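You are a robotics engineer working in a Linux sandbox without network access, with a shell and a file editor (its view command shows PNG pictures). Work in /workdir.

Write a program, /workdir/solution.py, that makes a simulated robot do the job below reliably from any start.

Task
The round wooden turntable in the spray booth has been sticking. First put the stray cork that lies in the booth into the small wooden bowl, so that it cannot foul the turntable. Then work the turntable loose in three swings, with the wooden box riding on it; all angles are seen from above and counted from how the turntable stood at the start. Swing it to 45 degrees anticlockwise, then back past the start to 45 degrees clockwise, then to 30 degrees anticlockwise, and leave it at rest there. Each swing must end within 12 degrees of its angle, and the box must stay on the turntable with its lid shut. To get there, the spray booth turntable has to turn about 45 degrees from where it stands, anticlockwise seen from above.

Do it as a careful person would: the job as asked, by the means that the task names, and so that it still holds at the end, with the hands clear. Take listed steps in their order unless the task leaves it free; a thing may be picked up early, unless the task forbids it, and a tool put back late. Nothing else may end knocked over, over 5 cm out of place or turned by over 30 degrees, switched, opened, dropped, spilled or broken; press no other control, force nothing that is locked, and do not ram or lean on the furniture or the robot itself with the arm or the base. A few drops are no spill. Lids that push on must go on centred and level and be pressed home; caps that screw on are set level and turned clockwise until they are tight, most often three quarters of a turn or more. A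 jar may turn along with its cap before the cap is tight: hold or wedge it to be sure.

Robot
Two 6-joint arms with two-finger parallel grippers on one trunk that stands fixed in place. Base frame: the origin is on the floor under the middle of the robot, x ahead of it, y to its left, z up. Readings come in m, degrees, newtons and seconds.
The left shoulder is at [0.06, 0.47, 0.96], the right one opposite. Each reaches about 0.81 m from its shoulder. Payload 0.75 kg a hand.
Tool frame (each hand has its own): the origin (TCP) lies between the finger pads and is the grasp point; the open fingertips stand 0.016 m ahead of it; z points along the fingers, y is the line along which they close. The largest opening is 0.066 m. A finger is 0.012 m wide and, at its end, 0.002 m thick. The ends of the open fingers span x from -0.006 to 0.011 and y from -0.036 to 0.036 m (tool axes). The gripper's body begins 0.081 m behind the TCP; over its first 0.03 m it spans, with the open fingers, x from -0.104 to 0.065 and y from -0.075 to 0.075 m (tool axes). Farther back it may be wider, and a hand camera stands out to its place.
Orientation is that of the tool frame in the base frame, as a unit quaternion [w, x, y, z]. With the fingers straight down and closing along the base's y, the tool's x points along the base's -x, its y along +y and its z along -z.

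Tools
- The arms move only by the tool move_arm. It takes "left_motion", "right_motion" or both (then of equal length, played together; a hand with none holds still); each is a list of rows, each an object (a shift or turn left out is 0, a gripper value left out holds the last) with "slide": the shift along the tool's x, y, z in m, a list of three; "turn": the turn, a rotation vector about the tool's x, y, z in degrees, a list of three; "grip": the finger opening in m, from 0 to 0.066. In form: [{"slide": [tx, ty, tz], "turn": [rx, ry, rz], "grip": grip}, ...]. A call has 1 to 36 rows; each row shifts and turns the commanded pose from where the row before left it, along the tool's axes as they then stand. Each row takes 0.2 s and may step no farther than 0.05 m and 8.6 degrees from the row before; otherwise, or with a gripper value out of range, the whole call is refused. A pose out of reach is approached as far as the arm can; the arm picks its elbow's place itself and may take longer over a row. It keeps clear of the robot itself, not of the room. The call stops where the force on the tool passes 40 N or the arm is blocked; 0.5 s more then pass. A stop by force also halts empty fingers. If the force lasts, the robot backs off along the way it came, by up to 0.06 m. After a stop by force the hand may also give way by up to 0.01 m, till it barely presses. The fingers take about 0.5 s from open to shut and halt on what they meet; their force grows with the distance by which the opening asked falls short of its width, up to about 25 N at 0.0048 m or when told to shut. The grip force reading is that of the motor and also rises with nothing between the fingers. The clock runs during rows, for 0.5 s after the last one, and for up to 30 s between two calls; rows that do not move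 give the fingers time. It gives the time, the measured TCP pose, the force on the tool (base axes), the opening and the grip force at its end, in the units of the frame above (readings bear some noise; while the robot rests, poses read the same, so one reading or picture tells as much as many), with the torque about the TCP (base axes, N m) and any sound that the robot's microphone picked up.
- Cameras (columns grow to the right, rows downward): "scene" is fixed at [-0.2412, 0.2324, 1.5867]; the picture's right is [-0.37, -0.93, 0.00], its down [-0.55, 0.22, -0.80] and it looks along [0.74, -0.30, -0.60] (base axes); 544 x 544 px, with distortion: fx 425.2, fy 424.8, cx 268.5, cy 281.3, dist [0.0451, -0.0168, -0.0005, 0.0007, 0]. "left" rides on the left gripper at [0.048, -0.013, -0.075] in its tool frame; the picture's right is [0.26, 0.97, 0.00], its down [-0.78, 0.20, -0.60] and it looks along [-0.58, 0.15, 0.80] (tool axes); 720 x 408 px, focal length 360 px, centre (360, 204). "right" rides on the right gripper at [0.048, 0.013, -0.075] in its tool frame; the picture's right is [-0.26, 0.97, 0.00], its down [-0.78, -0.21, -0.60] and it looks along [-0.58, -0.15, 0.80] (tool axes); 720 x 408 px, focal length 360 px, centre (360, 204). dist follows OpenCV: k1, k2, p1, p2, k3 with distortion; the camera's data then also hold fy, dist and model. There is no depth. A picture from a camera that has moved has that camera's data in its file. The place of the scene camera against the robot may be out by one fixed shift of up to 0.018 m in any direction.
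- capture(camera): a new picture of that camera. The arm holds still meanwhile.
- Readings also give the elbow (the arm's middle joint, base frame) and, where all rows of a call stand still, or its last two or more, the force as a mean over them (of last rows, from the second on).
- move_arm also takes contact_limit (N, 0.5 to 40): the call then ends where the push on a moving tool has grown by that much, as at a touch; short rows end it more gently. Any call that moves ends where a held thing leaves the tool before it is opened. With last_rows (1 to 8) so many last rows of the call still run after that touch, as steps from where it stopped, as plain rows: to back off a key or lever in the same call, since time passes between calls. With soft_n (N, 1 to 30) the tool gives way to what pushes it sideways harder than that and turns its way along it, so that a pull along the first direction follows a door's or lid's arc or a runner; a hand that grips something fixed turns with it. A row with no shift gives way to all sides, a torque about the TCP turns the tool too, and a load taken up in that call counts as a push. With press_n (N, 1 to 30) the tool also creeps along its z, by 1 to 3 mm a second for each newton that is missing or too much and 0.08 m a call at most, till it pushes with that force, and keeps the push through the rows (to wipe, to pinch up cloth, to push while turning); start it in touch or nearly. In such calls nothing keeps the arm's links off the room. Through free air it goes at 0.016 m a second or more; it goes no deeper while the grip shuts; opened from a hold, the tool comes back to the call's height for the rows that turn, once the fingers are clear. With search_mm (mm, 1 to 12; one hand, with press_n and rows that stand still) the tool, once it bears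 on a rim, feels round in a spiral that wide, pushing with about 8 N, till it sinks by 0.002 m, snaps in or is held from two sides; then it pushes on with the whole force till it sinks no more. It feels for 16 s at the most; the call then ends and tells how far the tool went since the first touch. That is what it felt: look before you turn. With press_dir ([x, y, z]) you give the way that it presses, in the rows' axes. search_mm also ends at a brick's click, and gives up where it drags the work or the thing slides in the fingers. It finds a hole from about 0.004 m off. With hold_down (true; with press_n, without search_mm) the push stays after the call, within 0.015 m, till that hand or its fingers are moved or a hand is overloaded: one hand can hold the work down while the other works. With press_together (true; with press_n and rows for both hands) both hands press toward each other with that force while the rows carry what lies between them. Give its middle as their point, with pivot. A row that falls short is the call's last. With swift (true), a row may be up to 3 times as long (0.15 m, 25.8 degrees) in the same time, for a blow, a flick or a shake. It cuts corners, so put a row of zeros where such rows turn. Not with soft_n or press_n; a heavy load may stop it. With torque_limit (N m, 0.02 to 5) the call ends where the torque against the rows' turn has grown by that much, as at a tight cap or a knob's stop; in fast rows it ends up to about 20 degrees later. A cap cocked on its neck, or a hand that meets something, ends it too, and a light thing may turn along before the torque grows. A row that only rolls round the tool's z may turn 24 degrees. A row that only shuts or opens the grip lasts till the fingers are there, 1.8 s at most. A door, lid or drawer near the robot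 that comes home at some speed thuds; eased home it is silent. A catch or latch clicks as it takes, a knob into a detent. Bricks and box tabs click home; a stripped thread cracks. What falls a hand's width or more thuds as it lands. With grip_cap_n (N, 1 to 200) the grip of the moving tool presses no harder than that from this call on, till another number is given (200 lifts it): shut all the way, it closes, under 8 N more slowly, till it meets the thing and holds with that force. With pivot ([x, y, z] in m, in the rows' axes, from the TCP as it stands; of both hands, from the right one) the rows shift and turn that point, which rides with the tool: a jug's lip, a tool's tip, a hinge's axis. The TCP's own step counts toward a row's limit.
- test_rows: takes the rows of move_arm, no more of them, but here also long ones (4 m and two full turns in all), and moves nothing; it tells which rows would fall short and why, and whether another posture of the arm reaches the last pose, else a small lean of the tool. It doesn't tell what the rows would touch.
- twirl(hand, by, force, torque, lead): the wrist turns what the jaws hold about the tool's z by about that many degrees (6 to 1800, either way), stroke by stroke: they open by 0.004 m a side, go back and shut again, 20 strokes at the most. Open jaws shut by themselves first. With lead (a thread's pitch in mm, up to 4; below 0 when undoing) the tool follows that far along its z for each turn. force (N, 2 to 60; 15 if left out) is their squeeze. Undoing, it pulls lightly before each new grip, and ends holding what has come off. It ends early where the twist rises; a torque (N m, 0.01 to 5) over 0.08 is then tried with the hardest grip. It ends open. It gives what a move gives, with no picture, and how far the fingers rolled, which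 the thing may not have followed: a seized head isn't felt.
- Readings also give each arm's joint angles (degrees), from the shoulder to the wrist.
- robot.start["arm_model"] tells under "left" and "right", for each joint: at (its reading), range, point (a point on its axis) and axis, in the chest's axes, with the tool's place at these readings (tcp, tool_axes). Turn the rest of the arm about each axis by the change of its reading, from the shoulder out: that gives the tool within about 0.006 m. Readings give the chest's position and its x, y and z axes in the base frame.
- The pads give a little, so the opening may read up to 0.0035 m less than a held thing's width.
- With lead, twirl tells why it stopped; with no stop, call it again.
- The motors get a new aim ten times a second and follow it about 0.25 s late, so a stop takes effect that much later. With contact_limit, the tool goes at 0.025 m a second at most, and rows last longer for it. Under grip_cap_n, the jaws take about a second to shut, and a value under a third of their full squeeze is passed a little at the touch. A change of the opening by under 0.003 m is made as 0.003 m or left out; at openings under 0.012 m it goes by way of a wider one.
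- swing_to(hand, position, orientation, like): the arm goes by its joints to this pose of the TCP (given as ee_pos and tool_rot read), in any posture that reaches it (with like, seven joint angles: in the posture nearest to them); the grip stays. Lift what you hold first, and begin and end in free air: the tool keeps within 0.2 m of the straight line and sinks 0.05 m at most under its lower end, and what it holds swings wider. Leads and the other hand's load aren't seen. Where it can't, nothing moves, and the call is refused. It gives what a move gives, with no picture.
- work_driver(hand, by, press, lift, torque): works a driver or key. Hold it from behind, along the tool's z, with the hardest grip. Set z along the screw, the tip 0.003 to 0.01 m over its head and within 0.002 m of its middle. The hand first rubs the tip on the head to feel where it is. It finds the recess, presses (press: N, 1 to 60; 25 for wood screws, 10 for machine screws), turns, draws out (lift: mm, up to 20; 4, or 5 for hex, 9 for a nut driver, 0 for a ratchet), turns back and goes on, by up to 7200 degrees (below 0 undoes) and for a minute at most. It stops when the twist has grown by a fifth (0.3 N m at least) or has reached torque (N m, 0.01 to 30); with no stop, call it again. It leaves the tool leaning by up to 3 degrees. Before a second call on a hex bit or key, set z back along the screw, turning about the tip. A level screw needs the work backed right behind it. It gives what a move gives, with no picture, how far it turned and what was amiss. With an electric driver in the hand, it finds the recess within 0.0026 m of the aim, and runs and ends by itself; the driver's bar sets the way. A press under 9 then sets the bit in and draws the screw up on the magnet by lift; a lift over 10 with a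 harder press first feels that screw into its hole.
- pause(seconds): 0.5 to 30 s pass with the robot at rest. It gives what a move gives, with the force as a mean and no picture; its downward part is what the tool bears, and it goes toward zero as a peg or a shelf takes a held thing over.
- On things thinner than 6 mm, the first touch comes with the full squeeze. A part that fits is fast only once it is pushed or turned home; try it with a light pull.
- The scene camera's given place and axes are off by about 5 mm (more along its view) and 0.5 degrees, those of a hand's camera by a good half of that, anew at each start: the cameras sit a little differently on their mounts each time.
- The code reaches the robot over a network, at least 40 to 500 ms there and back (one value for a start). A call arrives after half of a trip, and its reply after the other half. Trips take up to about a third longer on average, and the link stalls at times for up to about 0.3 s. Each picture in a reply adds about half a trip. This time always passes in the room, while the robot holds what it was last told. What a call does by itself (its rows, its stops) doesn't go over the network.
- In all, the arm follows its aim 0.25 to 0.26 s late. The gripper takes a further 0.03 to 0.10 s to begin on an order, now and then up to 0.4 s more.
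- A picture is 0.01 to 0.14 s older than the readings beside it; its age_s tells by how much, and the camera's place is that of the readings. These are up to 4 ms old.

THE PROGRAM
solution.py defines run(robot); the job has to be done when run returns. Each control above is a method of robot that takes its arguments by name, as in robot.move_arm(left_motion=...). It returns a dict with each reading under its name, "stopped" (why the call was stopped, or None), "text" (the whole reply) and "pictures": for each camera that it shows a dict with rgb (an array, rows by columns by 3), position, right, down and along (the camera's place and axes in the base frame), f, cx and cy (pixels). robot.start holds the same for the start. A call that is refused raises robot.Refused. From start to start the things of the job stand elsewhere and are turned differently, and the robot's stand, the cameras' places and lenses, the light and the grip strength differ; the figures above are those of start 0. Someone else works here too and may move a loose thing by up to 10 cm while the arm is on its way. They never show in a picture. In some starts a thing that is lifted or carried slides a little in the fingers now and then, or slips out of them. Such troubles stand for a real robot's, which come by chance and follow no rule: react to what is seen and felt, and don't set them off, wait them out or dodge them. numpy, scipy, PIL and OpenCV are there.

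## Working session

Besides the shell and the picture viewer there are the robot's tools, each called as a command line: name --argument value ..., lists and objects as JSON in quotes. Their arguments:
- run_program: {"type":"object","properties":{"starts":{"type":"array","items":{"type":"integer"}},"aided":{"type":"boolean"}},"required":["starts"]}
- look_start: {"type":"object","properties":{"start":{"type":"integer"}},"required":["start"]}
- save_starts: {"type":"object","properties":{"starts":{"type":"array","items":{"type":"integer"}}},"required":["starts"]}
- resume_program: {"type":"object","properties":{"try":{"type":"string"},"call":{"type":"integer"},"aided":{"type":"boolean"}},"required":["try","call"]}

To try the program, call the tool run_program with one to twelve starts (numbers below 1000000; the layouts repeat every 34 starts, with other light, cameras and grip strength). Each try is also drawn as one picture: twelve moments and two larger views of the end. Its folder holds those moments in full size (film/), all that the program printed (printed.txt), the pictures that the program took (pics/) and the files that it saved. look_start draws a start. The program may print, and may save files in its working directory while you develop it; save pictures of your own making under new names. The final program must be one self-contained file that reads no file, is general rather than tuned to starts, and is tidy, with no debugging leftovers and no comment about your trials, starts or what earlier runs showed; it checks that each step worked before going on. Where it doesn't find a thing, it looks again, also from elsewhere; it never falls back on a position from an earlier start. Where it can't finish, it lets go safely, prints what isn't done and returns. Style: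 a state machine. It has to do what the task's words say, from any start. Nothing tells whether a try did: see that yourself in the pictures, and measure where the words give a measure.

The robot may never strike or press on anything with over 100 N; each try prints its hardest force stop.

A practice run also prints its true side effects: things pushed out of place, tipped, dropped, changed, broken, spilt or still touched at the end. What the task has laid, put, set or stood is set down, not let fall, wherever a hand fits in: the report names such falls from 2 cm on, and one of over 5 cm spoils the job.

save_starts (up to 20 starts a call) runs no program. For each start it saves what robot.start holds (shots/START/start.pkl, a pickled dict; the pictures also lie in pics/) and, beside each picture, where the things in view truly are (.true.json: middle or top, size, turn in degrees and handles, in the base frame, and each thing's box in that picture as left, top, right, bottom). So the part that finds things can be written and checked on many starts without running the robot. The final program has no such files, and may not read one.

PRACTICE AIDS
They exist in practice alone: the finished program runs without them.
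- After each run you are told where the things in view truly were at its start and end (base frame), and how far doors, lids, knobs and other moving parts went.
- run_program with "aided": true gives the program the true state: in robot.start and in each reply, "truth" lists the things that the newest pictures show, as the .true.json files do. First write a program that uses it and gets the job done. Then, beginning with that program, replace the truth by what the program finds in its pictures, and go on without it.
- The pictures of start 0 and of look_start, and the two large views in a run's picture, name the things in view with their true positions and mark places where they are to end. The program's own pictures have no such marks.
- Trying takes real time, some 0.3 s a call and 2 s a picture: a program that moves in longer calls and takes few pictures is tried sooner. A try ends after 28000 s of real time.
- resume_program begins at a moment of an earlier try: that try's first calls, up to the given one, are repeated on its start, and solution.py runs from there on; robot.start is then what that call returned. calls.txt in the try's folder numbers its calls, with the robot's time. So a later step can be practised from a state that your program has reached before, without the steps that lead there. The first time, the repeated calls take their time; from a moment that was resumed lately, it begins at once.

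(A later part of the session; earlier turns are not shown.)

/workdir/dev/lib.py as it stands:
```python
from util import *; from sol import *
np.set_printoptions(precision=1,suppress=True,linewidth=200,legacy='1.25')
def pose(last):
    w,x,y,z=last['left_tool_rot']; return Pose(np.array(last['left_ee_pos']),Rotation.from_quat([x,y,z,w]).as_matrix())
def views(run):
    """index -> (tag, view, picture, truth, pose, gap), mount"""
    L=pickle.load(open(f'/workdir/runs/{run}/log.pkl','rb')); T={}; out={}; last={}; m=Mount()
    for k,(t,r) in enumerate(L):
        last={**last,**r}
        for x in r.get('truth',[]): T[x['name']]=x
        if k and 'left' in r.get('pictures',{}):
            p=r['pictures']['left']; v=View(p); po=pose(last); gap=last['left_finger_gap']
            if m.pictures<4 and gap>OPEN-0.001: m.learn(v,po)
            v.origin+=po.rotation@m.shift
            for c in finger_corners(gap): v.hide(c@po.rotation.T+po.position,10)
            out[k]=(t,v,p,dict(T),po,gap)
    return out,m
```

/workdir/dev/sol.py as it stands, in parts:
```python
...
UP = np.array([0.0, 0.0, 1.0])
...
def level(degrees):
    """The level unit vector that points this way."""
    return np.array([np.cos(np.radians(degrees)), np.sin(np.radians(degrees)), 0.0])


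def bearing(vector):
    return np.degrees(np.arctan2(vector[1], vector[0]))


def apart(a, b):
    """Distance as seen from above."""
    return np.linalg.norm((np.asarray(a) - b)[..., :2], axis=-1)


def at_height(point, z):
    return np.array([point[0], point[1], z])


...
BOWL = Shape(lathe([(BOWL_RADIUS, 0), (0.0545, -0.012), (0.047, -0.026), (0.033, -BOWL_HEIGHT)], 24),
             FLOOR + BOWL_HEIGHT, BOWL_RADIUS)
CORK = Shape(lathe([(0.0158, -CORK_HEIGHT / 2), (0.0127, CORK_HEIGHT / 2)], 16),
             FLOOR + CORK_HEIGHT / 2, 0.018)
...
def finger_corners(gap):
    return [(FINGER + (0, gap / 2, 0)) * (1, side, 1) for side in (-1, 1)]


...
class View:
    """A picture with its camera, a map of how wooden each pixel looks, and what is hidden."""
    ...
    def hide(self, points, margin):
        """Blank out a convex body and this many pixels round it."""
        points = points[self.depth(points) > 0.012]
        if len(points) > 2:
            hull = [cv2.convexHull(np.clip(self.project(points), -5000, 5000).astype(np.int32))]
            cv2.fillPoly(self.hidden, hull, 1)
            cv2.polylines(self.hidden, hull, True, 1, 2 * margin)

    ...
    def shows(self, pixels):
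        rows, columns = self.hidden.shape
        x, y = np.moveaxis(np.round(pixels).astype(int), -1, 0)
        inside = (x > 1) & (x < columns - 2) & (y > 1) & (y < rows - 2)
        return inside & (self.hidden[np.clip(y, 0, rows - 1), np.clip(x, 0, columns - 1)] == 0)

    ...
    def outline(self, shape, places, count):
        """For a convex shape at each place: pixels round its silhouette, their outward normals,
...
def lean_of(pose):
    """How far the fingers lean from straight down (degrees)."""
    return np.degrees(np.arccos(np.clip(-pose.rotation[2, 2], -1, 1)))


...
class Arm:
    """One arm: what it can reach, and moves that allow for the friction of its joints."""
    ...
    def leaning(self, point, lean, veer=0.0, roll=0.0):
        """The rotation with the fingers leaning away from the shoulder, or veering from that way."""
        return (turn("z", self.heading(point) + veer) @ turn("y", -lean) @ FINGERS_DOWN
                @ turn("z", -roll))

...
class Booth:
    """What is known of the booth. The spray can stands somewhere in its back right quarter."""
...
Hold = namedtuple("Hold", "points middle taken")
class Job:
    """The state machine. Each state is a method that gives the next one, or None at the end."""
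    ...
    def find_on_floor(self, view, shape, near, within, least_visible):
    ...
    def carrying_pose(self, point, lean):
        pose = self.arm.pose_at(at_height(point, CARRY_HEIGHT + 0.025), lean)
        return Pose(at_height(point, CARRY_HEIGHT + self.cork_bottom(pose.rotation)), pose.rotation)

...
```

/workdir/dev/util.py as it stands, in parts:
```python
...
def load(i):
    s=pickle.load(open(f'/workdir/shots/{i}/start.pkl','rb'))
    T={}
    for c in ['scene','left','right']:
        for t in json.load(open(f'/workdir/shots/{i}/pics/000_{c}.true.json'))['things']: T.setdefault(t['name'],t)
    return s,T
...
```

```bash
cd /workdir/runs/019_start24; cut -c1-230 trace.txt | sed -n 20,120p
```

```text
13 move find_bowl/see_bowl/look_at/travel [0.5183, 0.0453, 1.0021] F [-18.0, 17.7, -5.5] 0.066  t 28.1
#   err [-0.7 -1.  -7.9] of 373 lean 28 spare 0.029
14 cap find_bowl/see_bowl/look_at/look/picture | cork [0.479, 0.049, 0.887] 0 bowl [0.633, -0.012, 0.891] tt 0.0
# see_bowl (False, array([ 0.634 , -0.0254,  0.909 ]))
15 move find_cork/survey/travel [0.2812, 0.2862, 1.1727] F [8.8, -9.4, 9.5] 0.066  t 33.0
#   err [-0.9  2.5  2.7] of 375 lean 1 spare 0.105
16 cap find_cork/survey/look/picture | cork [0.479, 0.049, 0.887] 0 bowl [0.633, -0.012, 0.891] tt 0.0
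17 move find_cork/see_cork/look_at/travel [0.4102, 0.101, 0.9842] F [-12.0, 12.3, -3.0] 0.066  t 36.3
#   err [-2.4  1.  -5.8] of 292 lean 14 spare 0.097
18 cap find_cork/see_cork/look_at/look/picture | cork [0.479, 0.049, 0.887] 0 bowl [0.633, -0.012, 0.891] tt 0.0
# note_cork (True, array([0.4831, 0.0384, 0.8854]), None, 'tool', array([-0.0649,  0.0275,  0.1185]))
# plan_grasp (Grasp(lean=26.0, veer=0.0, roll=0.0, opening=0.066), 0.09, 0.006)
19 move reach_for_cork/travel [0.4453, 0.0748, 0.9548] F [1.3, -0.9, 5.9] 0.066  t 38.7
#   err [-1.  -1.3 -1. ] of 52 lean 26 spare 0.108
20 cap reach_for_cork/bowl_stays/look_from_afar | cork [0.479, 0.049, 0.887] 0 bowl [0.633, -0.012, 0.891] tt 0.0
21 cap reach_for_cork/cork_stays/look/picture | cork [0.479, 0.049, 0.887] 0 bowl [0.633, -0.012, 0.891] tt 0.0
# note_cork (True, array([0.4836, 0.0408, 0.8806]), 140, 'tool', array([-0.014 ,  0.0038,  0.089 ]))
22 move reach_for_cork/settle [0.4664, 0.0587, 0.9239] F [-12.8, 12.2, -0.6] 0.066  t 41.2
#   err [ 0.7 -0.3  1.3] of 41 lean 26 spare 0.096
23 cap reach_for_cork/bowl_stays/look_from_afar | cork [0.479, 0.049, 0.887] 0 bowl [0.633, -0.012, 0.891] tt 0.0
24 cap reach_for_cork/cork_stays/look/picture | cork [0.479, 0.049, 0.887] 0 bowl [0.633, -0.012, 0.891] tt 0.0
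# note_cork (True, array([0.4817, 0.0417, 0.8816]), 140, 'tool', array([-0.0017, -0.0012,  0.048 ]))
25 move take_cork/take_cork/settle [0.4798, 0.0439, 0.8934] F [-14.0, 15.7, 0.8] 0.066  t 44.1
#   err [ 0.6 -0.3  3.6] of 39 lean 26 spare 0.084
26 cap take_cork/take_cork/cork_stays/look/picture | cork [0.479, 0.049, 0.887] 0 bowl [0.633, -0.012, 0.891] tt 0.0
# note_cork (True, array([0.4798, 0.0427, 0.8842]), 140, 'tool', array([ 0.0033, -0.0008,  0.0086]))
27 move take_cork/take_cork/grip [0.4803, 0.041, 0.8915] F [-1.5, 1.7, 4.5] 0.03  t 49.0
28 move take_cork/take_cork/grip [0.4803, 0.0415, 0.8914] F [-11.8, 13.1, 0.4] 0.0296  t 50.3
29 move carry_cork/carry_to/carry_to/settle [0.4788, 0.0423, 0.9399] F [-0.7, 0.3, -7.9] 0.0296  t 51.8
#   err [-1.5  0.8 -6.5] of 55 lean 26 spare 0.071
30 move carry_cork/carry_to/carry_to [0.5924, 0.0142, 0.9522] F [-20.1, 16.4, -2.0] 0.0296  t 54.0
#   err [0.1 3.6 2.9] of 118 lean 46 spare 0.035
31 cap carry_cork/see_bowl_holding/picture | cork [0.594, 0.022, 0.948] 20 bowl [0.633, -0.012, 0.891] tt 0.0
# see_bowl_holding (0.0058376072705972, array([ 0.6397, -0.0245,  0.904 ]), array([ 0.0042, -0.0007,  0.0044]))
# plan_release (array([ 0.6297, -0.0152,  0.9172]), 60, 'drop', 0.018)
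32 move set_down_cork/settle [0.6299, -0.0173, 0.948] F [-17.1, 14.6, 0.5] 0.0296  t 55.9
#   err [ 0.2 -2.1 -0.2] of 48 lean 60 spare 0.022
33 cap set_down_cork/see_bowl_holding/picture | cork [0.636, -0.007, 0.944] 34 bowl [0.633, -0.012, 0.891] tt 0.0
# see_bowl_holding (0.04324077398170786, array([ 0.6829, -0.0213,  0.9062]), array([ 0.0034, -0.0008,  0.0051]))
34 move carry_cork/carry_to/carry_to [0.6411, 0.0128, 0.9422] F [-4.6, 3.1, -8.1] 0.0296  t 57.4
#   err [ 1.4  0.  -5.4] of 32 lean 54 spare 0.019
35 cap carry_cork/see_bowl_holding/picture | cork [0.644, 0.022, 0.937] 27 bowl [0.633, -0.012, 0.891] tt 0.0
# see_bowl_holding (0.021454357737294694, array([ 0.6616, -0.0239,  0.904 ]), array([ 0.0052, -0.0009,  0.0032]))
# plan_release (array([ 0.6552, -0.0175,  0.9197]), 68, 'drop', 0.02)
36 move set_down_cork/settle [0.6544, -0.0178, 0.9538] F [-23.2, 19.6, 1.4] 0.0296  t 59.3
#   err [-0.8 -0.3  5.1] of 34 lean 69 spare 0.019
37 cap set_down_cork/see_bowl_holding/picture | cork [0.662, -0.006, 0.948] 42 bowl [0.633, -0.012, 0.891] tt 0.0
# see_bowl_holding (0.044309458418542384, array([ 0.7058, -0.021 ,  0.904 ]), array([ 0.006 , -0.0011,  0.004 ]))
38 move carry_cork/carry_to/carry_to [0.6616, 0.0124, 0.9409] F [3.6, -3.1, -7.8] 0.0296  t 60.8
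#   err [-0.4  0.1 -8.6] of 31 lean 60 spare 0.018
39 cap carry_cork/see_bowl_holding/picture | cork [0.666, 0.023, 0.936] 34 bowl [0.633, -0.012, 0.891] tt 0.0
# see_bowl_holding (0.02152854291100048, array([ 0.6884, -0.0336,  0.904 ]), array([ 0.0055, -0.001 ,  0.0033]))
# plan_release (array([ 0.6787, -0.0245,  0.922 ]), 70, 'drop', 0.022)
40 move finish/put_back_cork/carry_to/carry_to/settle [0.6628, 0.0131, 0.9497] F [29.8, -24.0, -2.3] 0.0296  t 62.3
#   err [1.2 0.7 0.9] of 8 lean 62 spare 0.020
41 move finish/put_back_cork/carry_to/carry_to [0.4804, 0.0432, 0.9448] F [18.4, -16.9, 0.4] 0.0296  t 65.2
#   err [ 0.6 -0.7  2.1] of 186 lean 27 spare 0.071
42 move finish/put_back_cork/settle [0.4785, 0.0443, 0.8959] F [1.5, -2.8, 5.9] 0.0296  t 67.0
#   err [-1.3  0.4  2.5] of 51 lean 27 spare 0.086
43 move finish/put_back_cork/let_go/grip [0.4781, 0.0444, 0.8944] F [-2.7, 2.0, 3.2] 0.0384  t 68.0
44 move finish/put_back_cork/let_go [0.4655, 0.0599, 0.9386] F [14.0, -15.7, -2.2] 0.0384  t 70.1
#   err [ 1.4  1.2 -0.8] of 49 lean 26 spare 0.092
45 move finish/rise [0.467, 0.0587, 1.063] F [-0.2, 0.4, -7.4] 0.0384  t 71.9
#   err [ 1.5 -1.2  3. ] of 121 lean 34 spare 0.069
Not done: the bowl stands out of reach; the cork is not in the bowl; the swing to 45 degrees was not made; the swing to -45 degrees was not made; the swing to 30 degrees was not made.
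```

```bash
cd /workdir/dev; cat > hs.py <<'EOF'
"""Replay the looks at the bowl past the held cork; error of the believed cork->bowl offset against the truth."""
import sys,glob,os,re
from lib import *
from multiprocessing import Pool
def one(run):
    try: V,m=views(run)
    except Exception as e: return []
    tr=open(f'/workdir/runs/{run}/trace.txt').read().splitlines()
    out=[]; disc=None; bowl=None
    num=r'-?\d+\.?\d*(?:e-?\d+)?'
    for i,l in enumerate(tr):
        if l.startswith('# see_box') and 'disc' in l:
            disc=np.array([float(x) for x in re.findall(num,l.split('disc')[-1])][:3])
        if l.startswith('# see_bowl ('):
            a=re.findall(r'array\(\[(.*?)\]',l)
            if a: bowl=np.array([float(x) for x in a[0].split(',')])
        if l.startswith('fake bowl'): return out
        if l.startswith('# see_bowl_holding'):
            a=re.findall(r'array\(\[(.*?)\]',l)
            if len(a)<2: continue
            est=np.array([float(x) for x in a[0].split(',')]); mid=np.array([float(x) for x in a[1].split(',')])
            k=int(tr[i-1].split()[0]); tag,v,p,T,po,gap=V[k]
            place=po.position+po.rotation@mid
            v.hide(CORK.points+place,12)
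            class J: pass
            j=Job.__new__(Job); j.booth=Booth(); j.booth.disc=disc; j.booth.bowl=bowl
            seen=j.find_on_floor(v,BOWL,bowl,0.03,0.2) or j.find_on_floor(v,BOWL,bowl,0.12,0.25)
            second='set_down' in tag
            tb=np.array(T['nut bowl']['centre']); tc=np.array(T['bottle cork']['centre'])
            way=level(bearing(tb-v.origin)); side=np.cross(UP,way)
            if seen is None: out.append((run,k,second,None,lean_of(po)))
            else:
                e=(seen.place-place)-(tb-tc)
                out.append((run,k,second,(e@way*1000,e@side*1000,seen.visible,seen.match,apart(seen.place,bowl)*1000,(seen.place[2]-BOWL.height)*1000),lean_of(po)))
            if not second or (seen and apart(seen.place,bowl)>0.035): bowl=est
    return out
runs=sorted(os.path.basename(os.path.dirname(p)) for p in glob.glob('/workdir/runs/0*/log.pkl') if int(os.path.basename(os.path.dirname(p))[:3])>=11)
with Pool(8) as P: R=sum(P.map(one,runs),[])
for sec in (False,True):
    print('second' if sec else 'first')
    for r in sorted((r for r in R if r[2]==sec),key=lambda r:r[4]):
        print('%-14s %3d lean %2.0f'%(r[0],r[1],r[4]), 'none' if r[3] is None else 'along %5.1f side %5.1f vis %.2f match %.2f moved %4.1f dz %4.1f'%r[3])
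EOF
nproc; time python3 hs.py
```

```text
2
first
011_start16     29 lean 37 along  -3.1 side  -3.5 vis 0.42 match 0.89 moved  9.9 dz  7.1
015_start3416   28 lean 37 along   9.1 side  -7.9 vis 0.38 match 1.00 moved 19.7 dz -5.7
013_start38     56 lean 38 along  -7.6 side   0.9 vis 0.35 match 0.65 moved 11.8 dz -7.9
016_start3401   36 lean 38 along  -0.5 side  -2.4 vis 0.31 match 0.95 moved 13.8 dz  7.4
011_start21     29 lean 38 along  -3.2 side  -0.2 vis 0.48 match 0.97 moved  3.6 dz -4.7
011_start1      31 lean 38 along   8.4 side  -5.5 vis 0.48 match 0.97 moved 22.7 dz -0.4
011_start23     28 lean 38 along  -2.5 side  -0.5 vis 0.35 match 1.00 moved  3.9 dz -3.8
017_start6821   30 lean 38 along  -4.2 side  -1.0 vis 0.27 match 1.00 moved  7.5 dz -6.9
015_start3401   58 lean 38 along  10.7 side  -6.3 vis 0.29 match 0.94 moved 31.5 dz  0.7
017_start6823   30 lean 38 along  -2.7 side   0.3 vis 0.33 match 1.00 moved  6.1 dz -4.4
015_start3413   29 lean 38 along  -3.1 side  -0.3 vis 0.33 match 0.78 moved  2.4 dz -1.3
015_start3410   28 lean 38 along  -3.1 side  -0.2 vis 0.42 match 0.91 moved  7.4 dz  5.3
015_start3409   30 lean 38 along  -4.7 side  -2.1 vis 0.35 match 1.00 moved  8.2 dz -7.3
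017_start6805   34 lean 38 along  -0.3 side   3.0 vis 0.44 match 0.92 moved  9.0 dz  4.2
012_start9      55 lean 38 along  -2.6 side  -0.1 vis 0.29 match 0.97 moved  7.3 dz -8.3
015_start3412   33 lean 38 along  -1.8 side  -2.6 vis 0.38 match 1.00 moved  8.4 dz  0.5
011_start18     34 lean 38 along  -2.3 side  -0.0 vis 0.27 match 1.00 moved  5.9 dz -3.5
012_start7      50 lean 38 along  -1.3 side  -0.7 vis 0.40 match 0.94 moved  5.6 dz -1.3
012_start4      51 lean 38 along  -9.9 side   1.7 vis 0.31 match 0.67 moved 10.1 dz -9.6
017_start6814   32 lean 38 along  -2.3 side  -0.0 vis 0.35 match 0.99 moved  2.4 dz -1.0
013_start49     50 lean 38 along  -7.7 side   1.0 vis 0.33 match 0.69 moved 13.0 dz -10.0
011_start22     29 lean 38 along  -3.9 side  -1.0 vis 0.40 match 0.86 moved  5.1 dz -1.0
013_start41     50 lean 38 along  -2.2 side  -0.6 vis 0.33 match 0.97 moved  5.2 dz  1.0
017_start6822   37 lean 38 along  -3.0 side  -1.1 vis 0.31 match 0.91 moved  7.3 dz -2.6
017_start6811   32 lean 38 along  -6.9 side   1.9 vis 0.29 match 1.00 moved 17.2 dz -5.3
017_start6820   36 lean 38 along  -0.9 side  -0.9 vis 0.62 match 0.92 moved 11.4 dz 10.8
015_start3418   28 lean 38 along  -2.3 side  -0.5 vis 0.31 match 1.00 moved  5.6 dz -2.4
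011_start20     37 lean 38 along   0.0 side  -0.1 vis 0.48 match 0.91 moved 13.1 dz 14.8
017_start6803   31 lean 38 along  -2.5 side  -0.9 vis 0.40 match 0.99 moved  1.6 dz  2.9
016_start3411   51 lean 39 along  -2.1 side   1.1 vis 0.29 match 0.96 moved  5.1 dz -4.9
012_start15     65 lean 39 along  -2.6 side   6.3 vis 0.29 match 0.99 moved  4.8 dz -10.1
015_start3406   35 lean 39 along  -1.2 side   0.3 vis 0.44 match 0.87 moved  6.5 dz  5.5
017_start6803   40 lean 39 along  -2.2 side   0.0 vis 0.35 match 0.99 moved  0.3 dz  2.2
016_start3412   35 lean 39 along  -1.1 side  -3.0 vis 0.38 match 1.00 moved  8.2 dz -0.5
015_start3401   60 lean 39 along  -4.2 side  -0.3 vis 0.40 match 0.87 moved 11.6 dz 13.0
015_start3419   33 lean 39 along   2.5 side  -3.7 vis 0.40 match 0.61 moved  9.1 dz -1.7
017_start6817   30 lean 40 along  -3.5 side   0.6 vis 0.60 match 0.89 moved  2.9 dz  9.7
011_start17     28 lean 40 along  -3.1 side   0.4 vis 0.38 match 0.92 moved  3.2 dz  7.9
015_start3417   28 lean 42 along  -2.2 side   0.6 vis 0.35 match 0.76 moved  4.6 dz  6.8
013_start36     56 lean 42 along  -2.8 side   0.5 vis 0.50 match 0.94 moved  6.1 dz  8.2
012_start2      53 lean 43 along  -3.1 side   0.6 vis 0.58 match 0.99 moved  3.3 dz  9.6
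016_start3402   43 lean 44 along  12.1 side   2.6 vis 0.35 match 0.95 moved  2.3 dz  4.3
017_start6802   34 lean 45 along  -2.0 side  -0.1 vis 0.29 match 0.95 moved  3.3 dz  4.8
015_start3402   32 lean 46 along  -1.3 side  -0.1 vis 0.35 match 0.89 moved  1.8 dz  3.8
019_start24     31 lean 46 along   9.5 side   1.2 vis 0.29 match 0.75 moved  5.8 dz -8.5
019_start24     35 lean 54 along  23.7 side  21.1 vis 0.27 match 1.00 moved 21.1 dz -13.4
019_start24     39 lean 60 along  43.9 side  42.0 vis 0.21 match 0.90 moved 22.8 dz -20.2
second
015_start3419   35 lean 30 along  -3.7 side  -6.8 vis 0.29 match 0.91 moved  7.8 dz  1.3
015_start3413   31 lean 37 along  -1.7 side   2.3 vis 0.27 match 0.99 moved  4.1 dz -2.5
017_start6823   32 lean 38 along  -2.2 side   2.1 vis 0.29 match 1.00 moved  2.3 dz -4.1
017_start6811   34 lean 38 along  -3.8 side   3.8 vis 0.23 match 1.00 moved  3.2 dz -6.3
011_start23     30 lean 38 along  -0.9 side   1.7 vis 0.27 match 1.00 moved  2.2 dz -4.0
012_start4      53 lean 38 along  -2.8 side   6.6 vis 0.27 match 1.00 moved  8.3 dz -8.7
013_start38     58 lean 39 along   0.7 side   6.4 vis 0.33 match 1.00 moved 10.0 dz -7.3
012_start7      52 lean 40 along  -4.7 side  -3.9 vis 0.27 match 0.86 moved  4.0 dz  0.7
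013_start41     52 lean 40 along  -5.3 side  -3.2 vis 0.25 match 0.90 moved  3.7 dz  0.8
011_start16     31 lean 41 along   5.9 side   6.6 vis 0.31 match 0.94 moved 13.6 dz  3.8
017_start6814   34 lean 43 along  -4.5 side  -1.9 vis 0.25 match 1.00 moved  3.1 dz -0.7
011_start20     39 lean 44 along  -3.0 side  -4.6 vis 0.27 match 1.00 moved  4.3 dz 10.3
017_start6820   38 lean 44 along   4.4 side  -5.5 vis 0.29 match 0.82 moved  7.2 dz  9.7
013_start49     52 lean 44 along   0.5 side   7.1 vis 0.27 match 1.00 moved  9.5 dz -10.2
015_start3416   30 lean 45 along  16.7 side   7.0 vis 0.25 match 1.00 moved 18.2 dz  1.7
016_start3411   53 lean 45 none
017_start6821   32 lean 46 none
012_start15     67 lean 46 along  -1.3 side  10.8 vis 0.21 match 1.00 moved  2.8 dz -9.9
011_start21     31 lean 46 along  -9.6 side  -5.2 vis 0.25 match 1.00 moved  7.8 dz -3.6
011_start22     31 lean 47 along   0.4 side   4.1 vis 0.31 match 0.92 moved  6.6 dz -3.0
017_start6822   39 lean 49 along   2.0 side   4.6 vis 0.23 match 0.98 moved  7.5 dz -5.1
015_start3401   62 lean 50 along   8.4 side   8.5 vis 0.29 match 1.00 moved 11.7 dz  7.6
015_start3409   32 lean 50 along -13.4 side  -6.3 vis 0.23 match 1.00 moved  8.2 dz -3.2
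017_start6805   36 lean 50 along  -6.3 side  -2.7 vis 0.31 match 0.89 moved 10.0 dz  4.8
015_start3418   30 lean 50 along  -0.6 side   3.5 vis 0.23 match 1.00 moved  4.9 dz -3.6
012_start9      57 lean 50 none
015_start3410   30 lean 50 along -10.6 side  -6.9 vis 0.23 match 0.89 moved  8.1 dz  5.8
011_start1      33 lean 50 along   9.6 side   7.4 vis 0.31 match 1.00 moved 12.3 dz  7.6
011_start18     36 lean 50 along   0.2 side   4.5 vis 0.21 match 1.00 moved  4.9 dz -4.3
011_start17     30 lean 51 along -14.6 side -10.2 vis 0.23 match 0.63 moved 14.4 dz 10.0
017_start6803   33 lean 52 along   3.8 side   3.5 vis 0.27 match 0.98 moved  6.3 dz  1.1
016_start3401   38 lean 52 along  18.1 side   9.9 vis 0.33 match 0.89 moved 19.2 dz  6.6
015_start3406   37 lean 53 along  -2.6 side  -1.0 vis 0.25 match 0.98 moved  3.5 dz  5.0
016_start3412   37 lean 53 along  -1.2 side   1.4 vis 0.21 match 1.00 moved  7.2 dz  0.4
015_start3412   35 lean 53 along   0.0 side   1.5 vis 0.21 match 1.00 moved  7.0 dz  0.8
017_start6803   43 lean 53 along   5.4 side   3.9 vis 0.25 match 0.93 moved  7.3 dz  0.7
015_start3417   30 lean 54 along -14.4 side -10.1 vis 0.23 match 0.77 moved 14.9 dz  9.6
017_start6817   32 lean 56 along -12.0 side  -9.2 vis 0.23 match 0.72 moved 11.7 dz 10.2
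017_start6802   36 lean 57 along -14.4 side  -8.8 vis 0.23 match 0.88 moved 15.0 dz  9.5
015_start3402   34 lean 58 along -13.3 side  -8.5 vis 0.23 match 0.87 moved 14.8 dz  8.6
013_start36     58 lean 59 along -15.6 side -10.8 vis 0.23 match 0.85 moved 16.9 dz  9.5
019_start24     33 lean 60 along  38.6 side  23.7 vis 0.31 match 0.81 moved 34.1 dz -0.5
012_start2      56 lean 60 along -12.0 side  -8.7 vis 0.23 match 0.83 moved 12.2 dz  8.4
016_start3402   46 lean 66 along -21.3 side -17.1 vis 0.23 match 0.83 moved 26.2 dz  9.0
019_start24     37 lean 69 along  61.7 side  51.1 vis 0.33 match 1.00 moved 44.4 dz -12.2
real	0m16.817s
user	0m27.601s
sys	0m4.825s
```

```bash
cd /workdir/dev; python3 - <<'EOF'
s=open('hs.py').read()
s=s.replace("""out.append((run,k,second,(e@way*1000""","""px,nm,_=v.outline(BOWL,seen.place[None],48); px,nm=px[0],nm[0]; ok=v.shows(px)
                sl=np.array([np.einsum('ij,ij->i',v.outline(BOWL,(seen.place+d)[None],48)[0][0]-px,nm) for d in 0.001*np.array([way,side,UP])]).T[ok]
                cov=np.linalg.inv(sl.T@sl+1e-9*np.eye(3)); sig=np.sqrt(cov[0,0]+cov[1,1])
                gapn=np.sort(np.degrees(np.arctan2(nm[ok,1],nm[ok,0]))); arc=360-np.diff(np.r_[gapn,gapn[0]+360]).max()
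                out.append((run,k,second,(sig,arc,e@way*1000""").replace("'along %5.1f","'sig %5.2f arc %3.0f along %5.1f").replace("key=lambda r:r[4]","key=lambda r:r[3][0] if r[3] else 0")
open('hs2.py','w').write(s)
EOF
python3 hs2.py
```

```text
first
017_start6822   37 lean 38 sig  0.22 arc 255 along  -3.0 side  -1.1 vis 0.31 match 0.91 moved  7.3 dz -2.6
015_start3401   60 lean 39 sig  0.22 arc 266 along  -4.2 side  -0.3 vis 0.40 match 0.87 moved 11.6 dz 13.0
017_start6821   30 lean 38 sig  0.23 arc 255 along  -4.2 side  -1.0 vis 0.27 match 1.00 moved  7.5 dz -6.9
011_start20     37 lean 38 sig  0.23 arc 266 along   0.0 side  -0.1 vis 0.48 match 0.91 moved 13.1 dz 14.8
017_start6823   30 lean 38 sig  0.23 arc 278 along  -2.7 side   0.3 vis 0.33 match 1.00 moved  6.1 dz -4.4
015_start3419   33 lean 39 sig  0.24 arc 296 along   2.5 side  -3.7 vis 0.40 match 0.61 moved  9.1 dz -1.7
011_start23     28 lean 38 sig  0.24 arc 270 along  -2.5 side  -0.5 vis 0.35 match 1.00 moved  3.9 dz -3.8
013_start38     56 lean 38 sig  0.25 arc 251 along  -7.6 side   0.9 vis 0.35 match 0.65 moved 11.8 dz -7.9
013_start49     50 lean 38 sig  0.25 arc 248 along  -7.7 side   1.0 vis 0.33 match 0.69 moved 13.0 dz -10.0
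015_start3418   28 lean 38 sig  0.25 arc 262 along  -2.3 side  -0.5 vis 0.31 match 1.00 moved  5.6 dz -2.4
016_start3412   35 lean 39 sig  0.25 arc 285 along  -1.1 side  -3.0 vis 0.38 match 1.00 moved  8.2 dz -0.5
011_start22     29 lean 38 sig  0.25 arc 289 along  -3.9 side  -1.0 vis 0.40 match 0.86 moved  5.1 dz -1.0
017_start6803   40 lean 39 sig  0.25 arc 281 along  -2.2 side   0.0 vis 0.35 match 0.99 moved  0.3 dz  2.2
015_start3412   33 lean 38 sig  0.25 arc 285 along  -1.8 side  -2.6 vis 0.38 match 1.00 moved  8.4 dz  0.5
016_start3402   43 lean 44 sig  0.25 arc 289 along  12.1 side   2.6 vis 0.35 match 0.95 moved  2.3 dz  4.3
012_start9      55 lean 38 sig  0.25 arc 259 along  -2.6 side  -0.1 vis 0.29 match 0.97 moved  7.3 dz -8.3
011_start18     34 lean 38 sig  0.25 arc 251 along  -2.3 side  -0.0 vis 0.27 match 1.00 moved  5.9 dz -3.5
011_start21     29 lean 38 sig  0.25 arc 285 along  -3.2 side  -0.2 vis 0.48 match 0.97 moved  3.6 dz -4.7
015_start3410   28 lean 38 sig  0.25 arc 255 along  -3.1 side  -0.2 vis 0.42 match 0.91 moved  7.4 dz  5.3
015_start3417   28 lean 42 sig  0.26 arc 281 along  -2.2 side   0.6 vis 0.35 match 0.76 moved  4.6 dz  6.8
013_start41     50 lean 38 sig  0.26 arc 266 along  -2.2 side  -0.6 vis 0.33 match 0.97 moved  5.2 dz  1.0
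012_start7      50 lean 38 sig  0.26 arc 281 along  -1.3 side  -0.7 vis 0.40 match 0.94 moved  5.6 dz -1.3
017_start6820   36 lean 38 sig  0.26 arc 262 along  -0.9 side  -0.9 vis 0.62 match 0.92 moved 11.4 dz 10.8
017_start6814   32 lean 38 sig  0.26 arc 270 along  -2.3 side  -0.0 vis 0.35 match 0.99 moved  2.4 dz -1.0
015_start3409   30 lean 38 sig  0.26 arc 255 along  -4.7 side  -2.1 vis 0.35 match 1.00 moved  8.2 dz -7.3
017_start6811   32 lean 38 sig  0.26 arc 206 along  -6.9 side   1.9 vis 0.29 match 1.00 moved 17.2 dz -5.3
017_start6803   31 lean 38 sig  0.27 arc 274 along  -2.5 side  -0.9 vis 0.40 match 0.99 moved  1.6 dz  2.9
017_start6802   34 lean 45 sig  0.27 arc 251 along  -2.0 side  -0.1 vis 0.29 match 0.95 moved  3.3 dz  4.8
015_start3402   32 lean 46 sig  0.27 arc 251 along  -1.3 side  -0.1 vis 0.35 match 0.89 moved  1.8 dz  3.8
015_start3413   29 lean 38 sig  0.28 arc 248 along  -3.1 side  -0.3 vis 0.33 match 0.78 moved  2.4 dz -1.3
017_start6805   34 lean 38 sig  0.28 arc 278 along  -0.3 side   3.0 vis 0.44 match 0.92 moved  9.0 dz  4.2
016_start3411   51 lean 39 sig  0.28 arc 225 along  -2.1 side   1.1 vis 0.29 match 0.96 moved  5.1 dz -4.9
015_start3406   35 lean 39 sig  0.28 arc 244 along  -1.2 side   0.3 vis 0.44 match 0.87 moved  6.5 dz  5.5
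017_start6817   30 lean 40 sig  0.30 arc 259 along  -3.5 side   0.6 vis 0.60 match 0.89 moved  2.9 dz  9.7
012_start4      51 lean 38 sig  0.31 arc 210 along  -9.9 side   1.7 vis 0.31 match 0.67 moved 10.1 dz -9.6
013_start36     56 lean 42 sig  0.32 arc 278 along  -2.8 side   0.5 vis 0.50 match 0.94 moved  6.1 dz  8.2
012_start15     65 lean 39 sig  0.32 arc 206 along  -2.6 side   6.3 vis 0.29 match 0.99 moved  4.8 dz -10.1
019_start24     31 lean 46 sig  0.32 arc 236 along   9.5 side   1.2 vis 0.29 match 0.75 moved  5.8 dz -8.5
011_start17     28 lean 40 sig  0.33 arc 210 along  -3.1 side   0.4 vis 0.38 match 0.92 moved  3.2 dz  7.9
012_start2      53 lean 43 sig  0.41 arc 172 along  -3.1 side   0.6 vis 0.58 match 0.99 moved  3.3 dz  9.6
011_start16     29 lean 37 sig  0.46 arc 199 along  -3.1 side  -3.5 vis 0.42 match 0.89 moved  9.9 dz  7.1
016_start3401   36 lean 38 sig  0.54 arc 169 along  -0.5 side  -2.4 vis 0.31 match 0.95 moved 13.8 dz  7.4
015_start3416   28 lean 37 sig  0.80 arc 158 along   9.1 side  -7.9 vis 0.38 match 1.00 moved 19.7 dz -5.7
011_start1      31 lean 38 sig  0.80 arc 172 along   8.4 side  -5.5 vis 0.48 match 0.97 moved 22.7 dz -0.4
019_start24     35 lean 54 sig  0.88 arc 135 along  23.7 side  21.1 vis 0.27 match 1.00 moved 21.1 dz -13.4
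019_start24     39 lean 60 sig  1.58 arc 120 along  43.9 side  42.0 vis 0.21 match 0.90 moved 22.8 dz -20.2
015_start3401   58 lean 38 sig  2.38 arc 112 along  10.7 side  -6.3 vis 0.29 match 0.94 moved 31.5 dz  0.7
second
012_start9      57 lean 50 none
016_start3411   53 lean 45 none
017_start6821   32 lean 46 none
011_start16     31 lean 41 sig  0.23 arc 187 along   5.9 side   6.6 vis 0.31 match 0.94 moved 13.6 dz  3.8
017_start6820   38 lean 44 sig  0.24 arc 176 along   4.4 side  -5.5 vis 0.29 match 0.82 moved  7.2 dz  9.7
011_start1      33 lean 50 sig  0.30 arc 161 along   9.6 side   7.4 vis 0.31 match 1.00 moved 12.3 dz  7.6
011_start20     39 lean 44 sig  0.30 arc 146 along  -3.0 side  -4.6 vis 0.27 match 1.00 moved  4.3 dz 10.3
015_start3401   62 lean 50 sig  0.36 arc 154 along   8.4 side   8.5 vis 0.29 match 1.00 moved 11.7 dz  7.6
015_start3419   35 lean 30 sig  0.36 arc 146 along  -3.7 side  -6.8 vis 0.29 match 0.91 moved  7.8 dz  1.3
016_start3401   38 lean 52 sig  0.37 arc 158 along  18.1 side   9.9 vis 0.33 match 0.89 moved 19.2 dz  6.6
013_start38     58 lean 39 sig  0.39 arc 146 along   0.7 side   6.4 vis 0.33 match 1.00 moved 10.0 dz -7.3
013_start41     52 lean 40 sig  0.39 arc 135 along  -5.3 side  -3.2 vis 0.25 match 0.90 moved  3.7 dz  0.8
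012_start7      52 lean 40 sig  0.42 arc 135 along  -4.7 side  -3.9 vis 0.27 match 0.86 moved  4.0 dz  0.7
017_start6805   36 lean 50 sig  0.44 arc 120 along  -6.3 side  -2.7 vis 0.31 match 0.89 moved 10.0 dz  4.8
019_start24     33 lean 60 sig  0.44 arc 158 along  38.6 side  23.7 vis 0.31 match 0.81 moved 34.1 dz -0.5
011_start23     30 lean 38 sig  0.45 arc 135 along  -0.9 side   1.7 vis 0.27 match 1.00 moved  2.2 dz -4.0
017_start6823   32 lean 38 sig  0.46 arc 139 along  -2.2 side   2.1 vis 0.29 match 1.00 moved  2.3 dz -4.1
011_start22     31 lean 47 sig  0.46 arc 131 along   0.4 side   4.1 vis 0.31 match 0.92 moved  6.6 dz -3.0
015_start3402   34 lean 58 sig  0.48 arc  94 along -13.3 side  -8.5 vis 0.23 match 0.87 moved 14.8 dz  8.6
013_start49     52 lean 44 sig  0.50 arc 139 along   0.5 side   7.1 vis 0.27 match 1.00 moved  9.5 dz -10.2
012_start4      53 lean 38 sig  0.52 arc 135 along  -2.8 side   6.6 vis 0.27 match 1.00 moved  8.3 dz -8.7
015_start3413   31 lean 37 sig  0.53 arc 128 along  -1.7 side   2.3 vis 0.27 match 0.99 moved  4.1 dz -2.5
017_start6802   36 lean 57 sig  0.57 arc  94 along -14.4 side  -8.8 vis 0.23 match 0.88 moved 15.0 dz  9.5
017_start6814   34 lean 43 sig  0.58 arc 116 along  -4.5 side  -1.9 vis 0.25 match 1.00 moved  3.1 dz -0.7
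015_start3416   30 lean 45 sig  0.60 arc 109 along  16.7 side   7.0 vis 0.25 match 1.00 moved 18.2 dz  1.7
017_start6803   33 lean 52 sig  0.61 arc 101 along   3.8 side   3.5 vis 0.27 match 0.98 moved  6.3 dz  1.1
011_start17     30 lean 51 sig  0.63 arc 101 along -14.6 side -10.2 vis 0.23 match 0.63 moved 14.4 dz 10.0
015_start3417   30 lean 54 sig  0.63 arc  98 along -14.4 side -10.1 vis 0.23 match 0.77 moved 14.9 dz  9.6
015_start3406   37 lean 53 sig  0.64 arc 105 along  -2.6 side  -1.0 vis 0.25 match 0.98 moved  3.5 dz  5.0
017_start6803   43 lean 53 sig  0.69 arc  94 along   5.4 side   3.9 vis 0.25 match 0.93 moved  7.3 dz  0.7
012_start2      56 lean 60 sig  0.70 arc  86 along -12.0 side  -8.7 vis 0.23 match 0.83 moved 12.2 dz  8.4
011_start21     31 lean 46 sig  0.70 arc  98 along  -9.6 side  -5.2 vis 0.25 match 1.00 moved  7.8 dz -3.6
015_start3410   30 lean 50 sig  0.76 arc  82 along -10.6 side  -6.9 vis 0.23 match 0.89 moved  8.1 dz  5.8
017_start6811   34 lean 38 sig  0.81 arc 105 along  -3.8 side   3.8 vis 0.23 match 1.00 moved  3.2 dz -6.3
015_start3412   35 lean 53 sig  0.84 arc  86 along   0.0 side   1.5 vis 0.21 match 1.00 moved  7.0 dz  0.8
015_start3418   30 lean 50 sig  0.95 arc  86 along  -0.6 side   3.5 vis 0.23 match 1.00 moved  4.9 dz -3.6
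016_start3412   37 lean 53 sig  0.95 arc  86 along  -1.2 side   1.4 vis 0.21 match 1.00 moved  7.2 dz  0.4
013_start36     58 lean 59 sig  1.00 arc  71 along -15.6 side -10.8 vis 0.23 match 0.85 moved 16.9 dz  9.5
015_start3409   32 lean 50 sig  1.06 arc  90 along -13.4 side  -6.3 vis 0.23 match 1.00 moved  8.2 dz -3.2
017_start6822   39 lean 49 sig  1.10 arc  86 along   2.0 side   4.6 vis 0.23 match 0.98 moved  7.5 dz -5.1
017_start6817   32 lean 56 sig  1.14 arc  75 along -12.0 side  -9.2 vis 0.23 match 0.72 moved 11.7 dz 10.2
011_start18     36 lean 50 sig  1.15 arc  86 along   0.2 side   4.5 vis 0.21 match 1.00 moved  4.9 dz -4.3
012_start15     67 lean 46 sig  1.37 arc  79 along  -1.3 side  10.8 vis 0.21 match 1.00 moved  2.8 dz -9.9
019_start24     37 lean 69 sig  1.47 arc 105 along  61.7 side  51.1 vis 0.33 match 1.00 moved 44.4 dz -12.2
016_start3402   46 lean 66 sig  2.18 arc  34 along -21.3 side -17.1 vis 0.23 match 0.83 moved 26.2 dz  9.0
```

```bash
cd /workdir/dev; cat > hs3.py <<'EOF'
from lib import *
L=pickle.load(open('/workdir/runs/019_start24/log.pkl','rb'))
class R: start=L[0][1]
arm=Arm(R,'left')
base=View(L[31][1]['pictures']['left'])
po=None
last={}
for t,r in L[:32]: last={**last,**r}
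po=pose(last)
ax=base.axes@po.rotation; org=po.rotation.T@(base.origin-po.position)
j=Job.__new__(Job); j.arm=arm
def look(D,back,lean,dz,mid,off=0.0):
    bowl=at_height(arm.shoulder+D*level(-38),BOWL.height)
    tk=arm.leaning(bowl,26); j.hold=Hold(CORK.points@tk,np.array(mid),None)
    p=j.carrying_pose(bowl-back*level(-38),lean)
    base.axes=ax@p.rotation.T; base.origin=p.position+p.rotation@org; base.hidden[:]=0
    for c in finger_corners(0.03): base.hide(c@p.rotation.T+p.position,10)
    base.hide((j.hold.points+j.hold.middle)@p.rotation.T+p.position,8)
    pl=bowl+dz*UP+off*level(52)
    px,nm,_=base.outline(BOWL,pl[None],48); ok=base.shows(px[0])
    if ok.sum()<2: return 0,0,lean_of(p)
    g=np.sort(np.degrees(np.arctan2(nm[0,ok,1],nm[0,ok,0])))
    return 360-np.diff(np.r_[g,g[0]+360]).max(),ok.mean(),lean_of(p)
for lean in (38,44,50):
  for D in (0.55,0.70,0.74,0.765,0.79):
    print('lean',lean,'D',D)
    for back in (0.025,0.04,0.055,0.07,0.085,0.10,0.12):
        rs=[look(D,back,lean,dz,(0.003,0,0.006)) for dz in (-0.012,-0.004,0.004,0.014)]
        print('   back %.3f lean %2.0f '%(back,rs[0][2]),'  '.join('%3.0f/%.2f'%r[:2] for r in rs))
    if lean>38 and D==0.55: break
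EOF
python3 hs3.py
```

```text
lean 38 D 0.55
   back 0.025 lean 38  191/0.33  202/0.33  214/0.29  262/0.31
   back 0.040 lean 38  225/0.33  251/0.33  281/0.38  270/0.44
   back 0.055 lean 38  266/0.40  274/0.42  262/0.62  180/0.58
   back 0.070 lean 38  266/0.62  229/0.60  157/0.56  135/0.35
   back 0.085 lean 38  221/0.60  154/0.56  154/0.33  105/0.19
   back 0.100 lean 38  154/0.40  131/0.25   38/0.17   26/0.10
   back 0.120 lean 38   56/0.19   34/0.15   22/0.10    0/0.00
lean 38 D 0.7
   back 0.025 lean 38  191/0.33  202/0.33  214/0.29  262/0.31
   back 0.040 lean 38  225/0.33  251/0.33  281/0.38  270/0.44
   back 0.055 lean 38  266/0.40  274/0.42  262/0.62  180/0.58
   back 0.070 lean 38  266/0.62  229/0.60  157/0.56  135/0.35
   back 0.085 lean 38  221/0.60  154/0.56  154/0.33  105/0.19
   back 0.100 lean 38  154/0.40  131/0.25   38/0.17   26/0.10
   back 0.120 lean 38   56/0.19   34/0.15   22/0.10    0/0.00
lean 38 D 0.74
   back 0.025 lean 50  146/0.29  161/0.33  184/0.35  236/0.31
   back 0.040 lean 45  195/0.33  232/0.33  255/0.35  292/0.38
   back 0.055 lean 40  259/0.40  289/0.42  281/0.52  214/0.60
   back 0.070 lean 38  266/0.62  229/0.60  157/0.56  135/0.35
   back 0.085 lean 38  221/0.60  154/0.56  154/0.33  105/0.19
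   back 0.100 lean 38  154/0.40  131/0.25   38/0.17   26/0.10
   back 0.120 lean 38   56/0.19   34/0.15   22/0.10    0/0.00
lean 38 D 0.765
   back 0.025 lean 55  109/0.29  139/0.29  150/0.31  184/0.33
   back 0.040 lean 50  161/0.31  199/0.33  236/0.33  277/0.35
   back 0.055 lean 48  236/0.35  240/0.38  274/0.35  285/0.52
   back 0.070 lean 43  289/0.42  259/0.54  206/0.60  165/0.56
   back 0.085 lean 38  221/0.60  154/0.56  154/0.33  105/0.19
   back 0.100 lean 38  154/0.40  131/0.25   38/0.17   26/0.10
   back 0.120 lean 38   56/0.19   34/0.15   22/0.10    0/0.00
lean 38 D 0.79
   back 0.025 lean 66   82/0.31  112/0.38  116/0.31  217/0.35
   back 0.040 lean 59  128/0.29  161/0.33  188/0.33  251/0.35
   back 0.055 lean 53  206/0.33  232/0.35  270/0.40  285/0.42
   back 0.070 lean 50  240/0.38  274/0.40  292/0.48  270/0.62
   back 0.085 lean 46  308/0.52  262/0.65  202/0.60  154/0.48
   back 0.100 lean 42  195/0.60  154/0.44  131/0.25   34/0.15
   back 0.120 lean 38   56/0.19   34/0.15   22/0.10    0/0.00
lean 44 D 0.55
   back 0.025 lean 44  165/0.33  188/0.35  221/0.33  248/0.31
   back 0.040 lean 44  199/0.33  232/0.33  255/0.33  278/0.38
   back 0.055 lean 44  244/0.38  266/0.38  289/0.44  218/0.60
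   back 0.070 lean 44  281/0.44  296/0.50  266/0.65  165/0.56
   back 0.085 lean 44  262/0.67  255/0.65  202/0.60  143/0.35
   back 0.100 lean 44  251/0.65  199/0.60  154/0.35   56/0.19
   back 0.120 lean 44  139/0.40   75/0.27   56/0.19   30/0.10
lean 50 D 0.55
   back 0.025 lean 50  146/0.29  161/0.33  184/0.35  236/0.31
   back 0.040 lean 50  161/0.31  199/0.33  236/0.33  277/0.35
   back 0.055 lean 50  206/0.31  236/0.35  274/0.40  289/0.44
   back 0.070 lean 50  240/0.38  274/0.40  292/0.48  270/0.62
   back 0.085 lean 50  289/0.46  315/0.52  278/0.65  218/0.60
   back 0.100 lean 50  315/0.62  266/0.65  210/0.60  135/0.42
   back 0.120 lean 50  270/0.67  236/0.60  195/0.40   68/0.23
```

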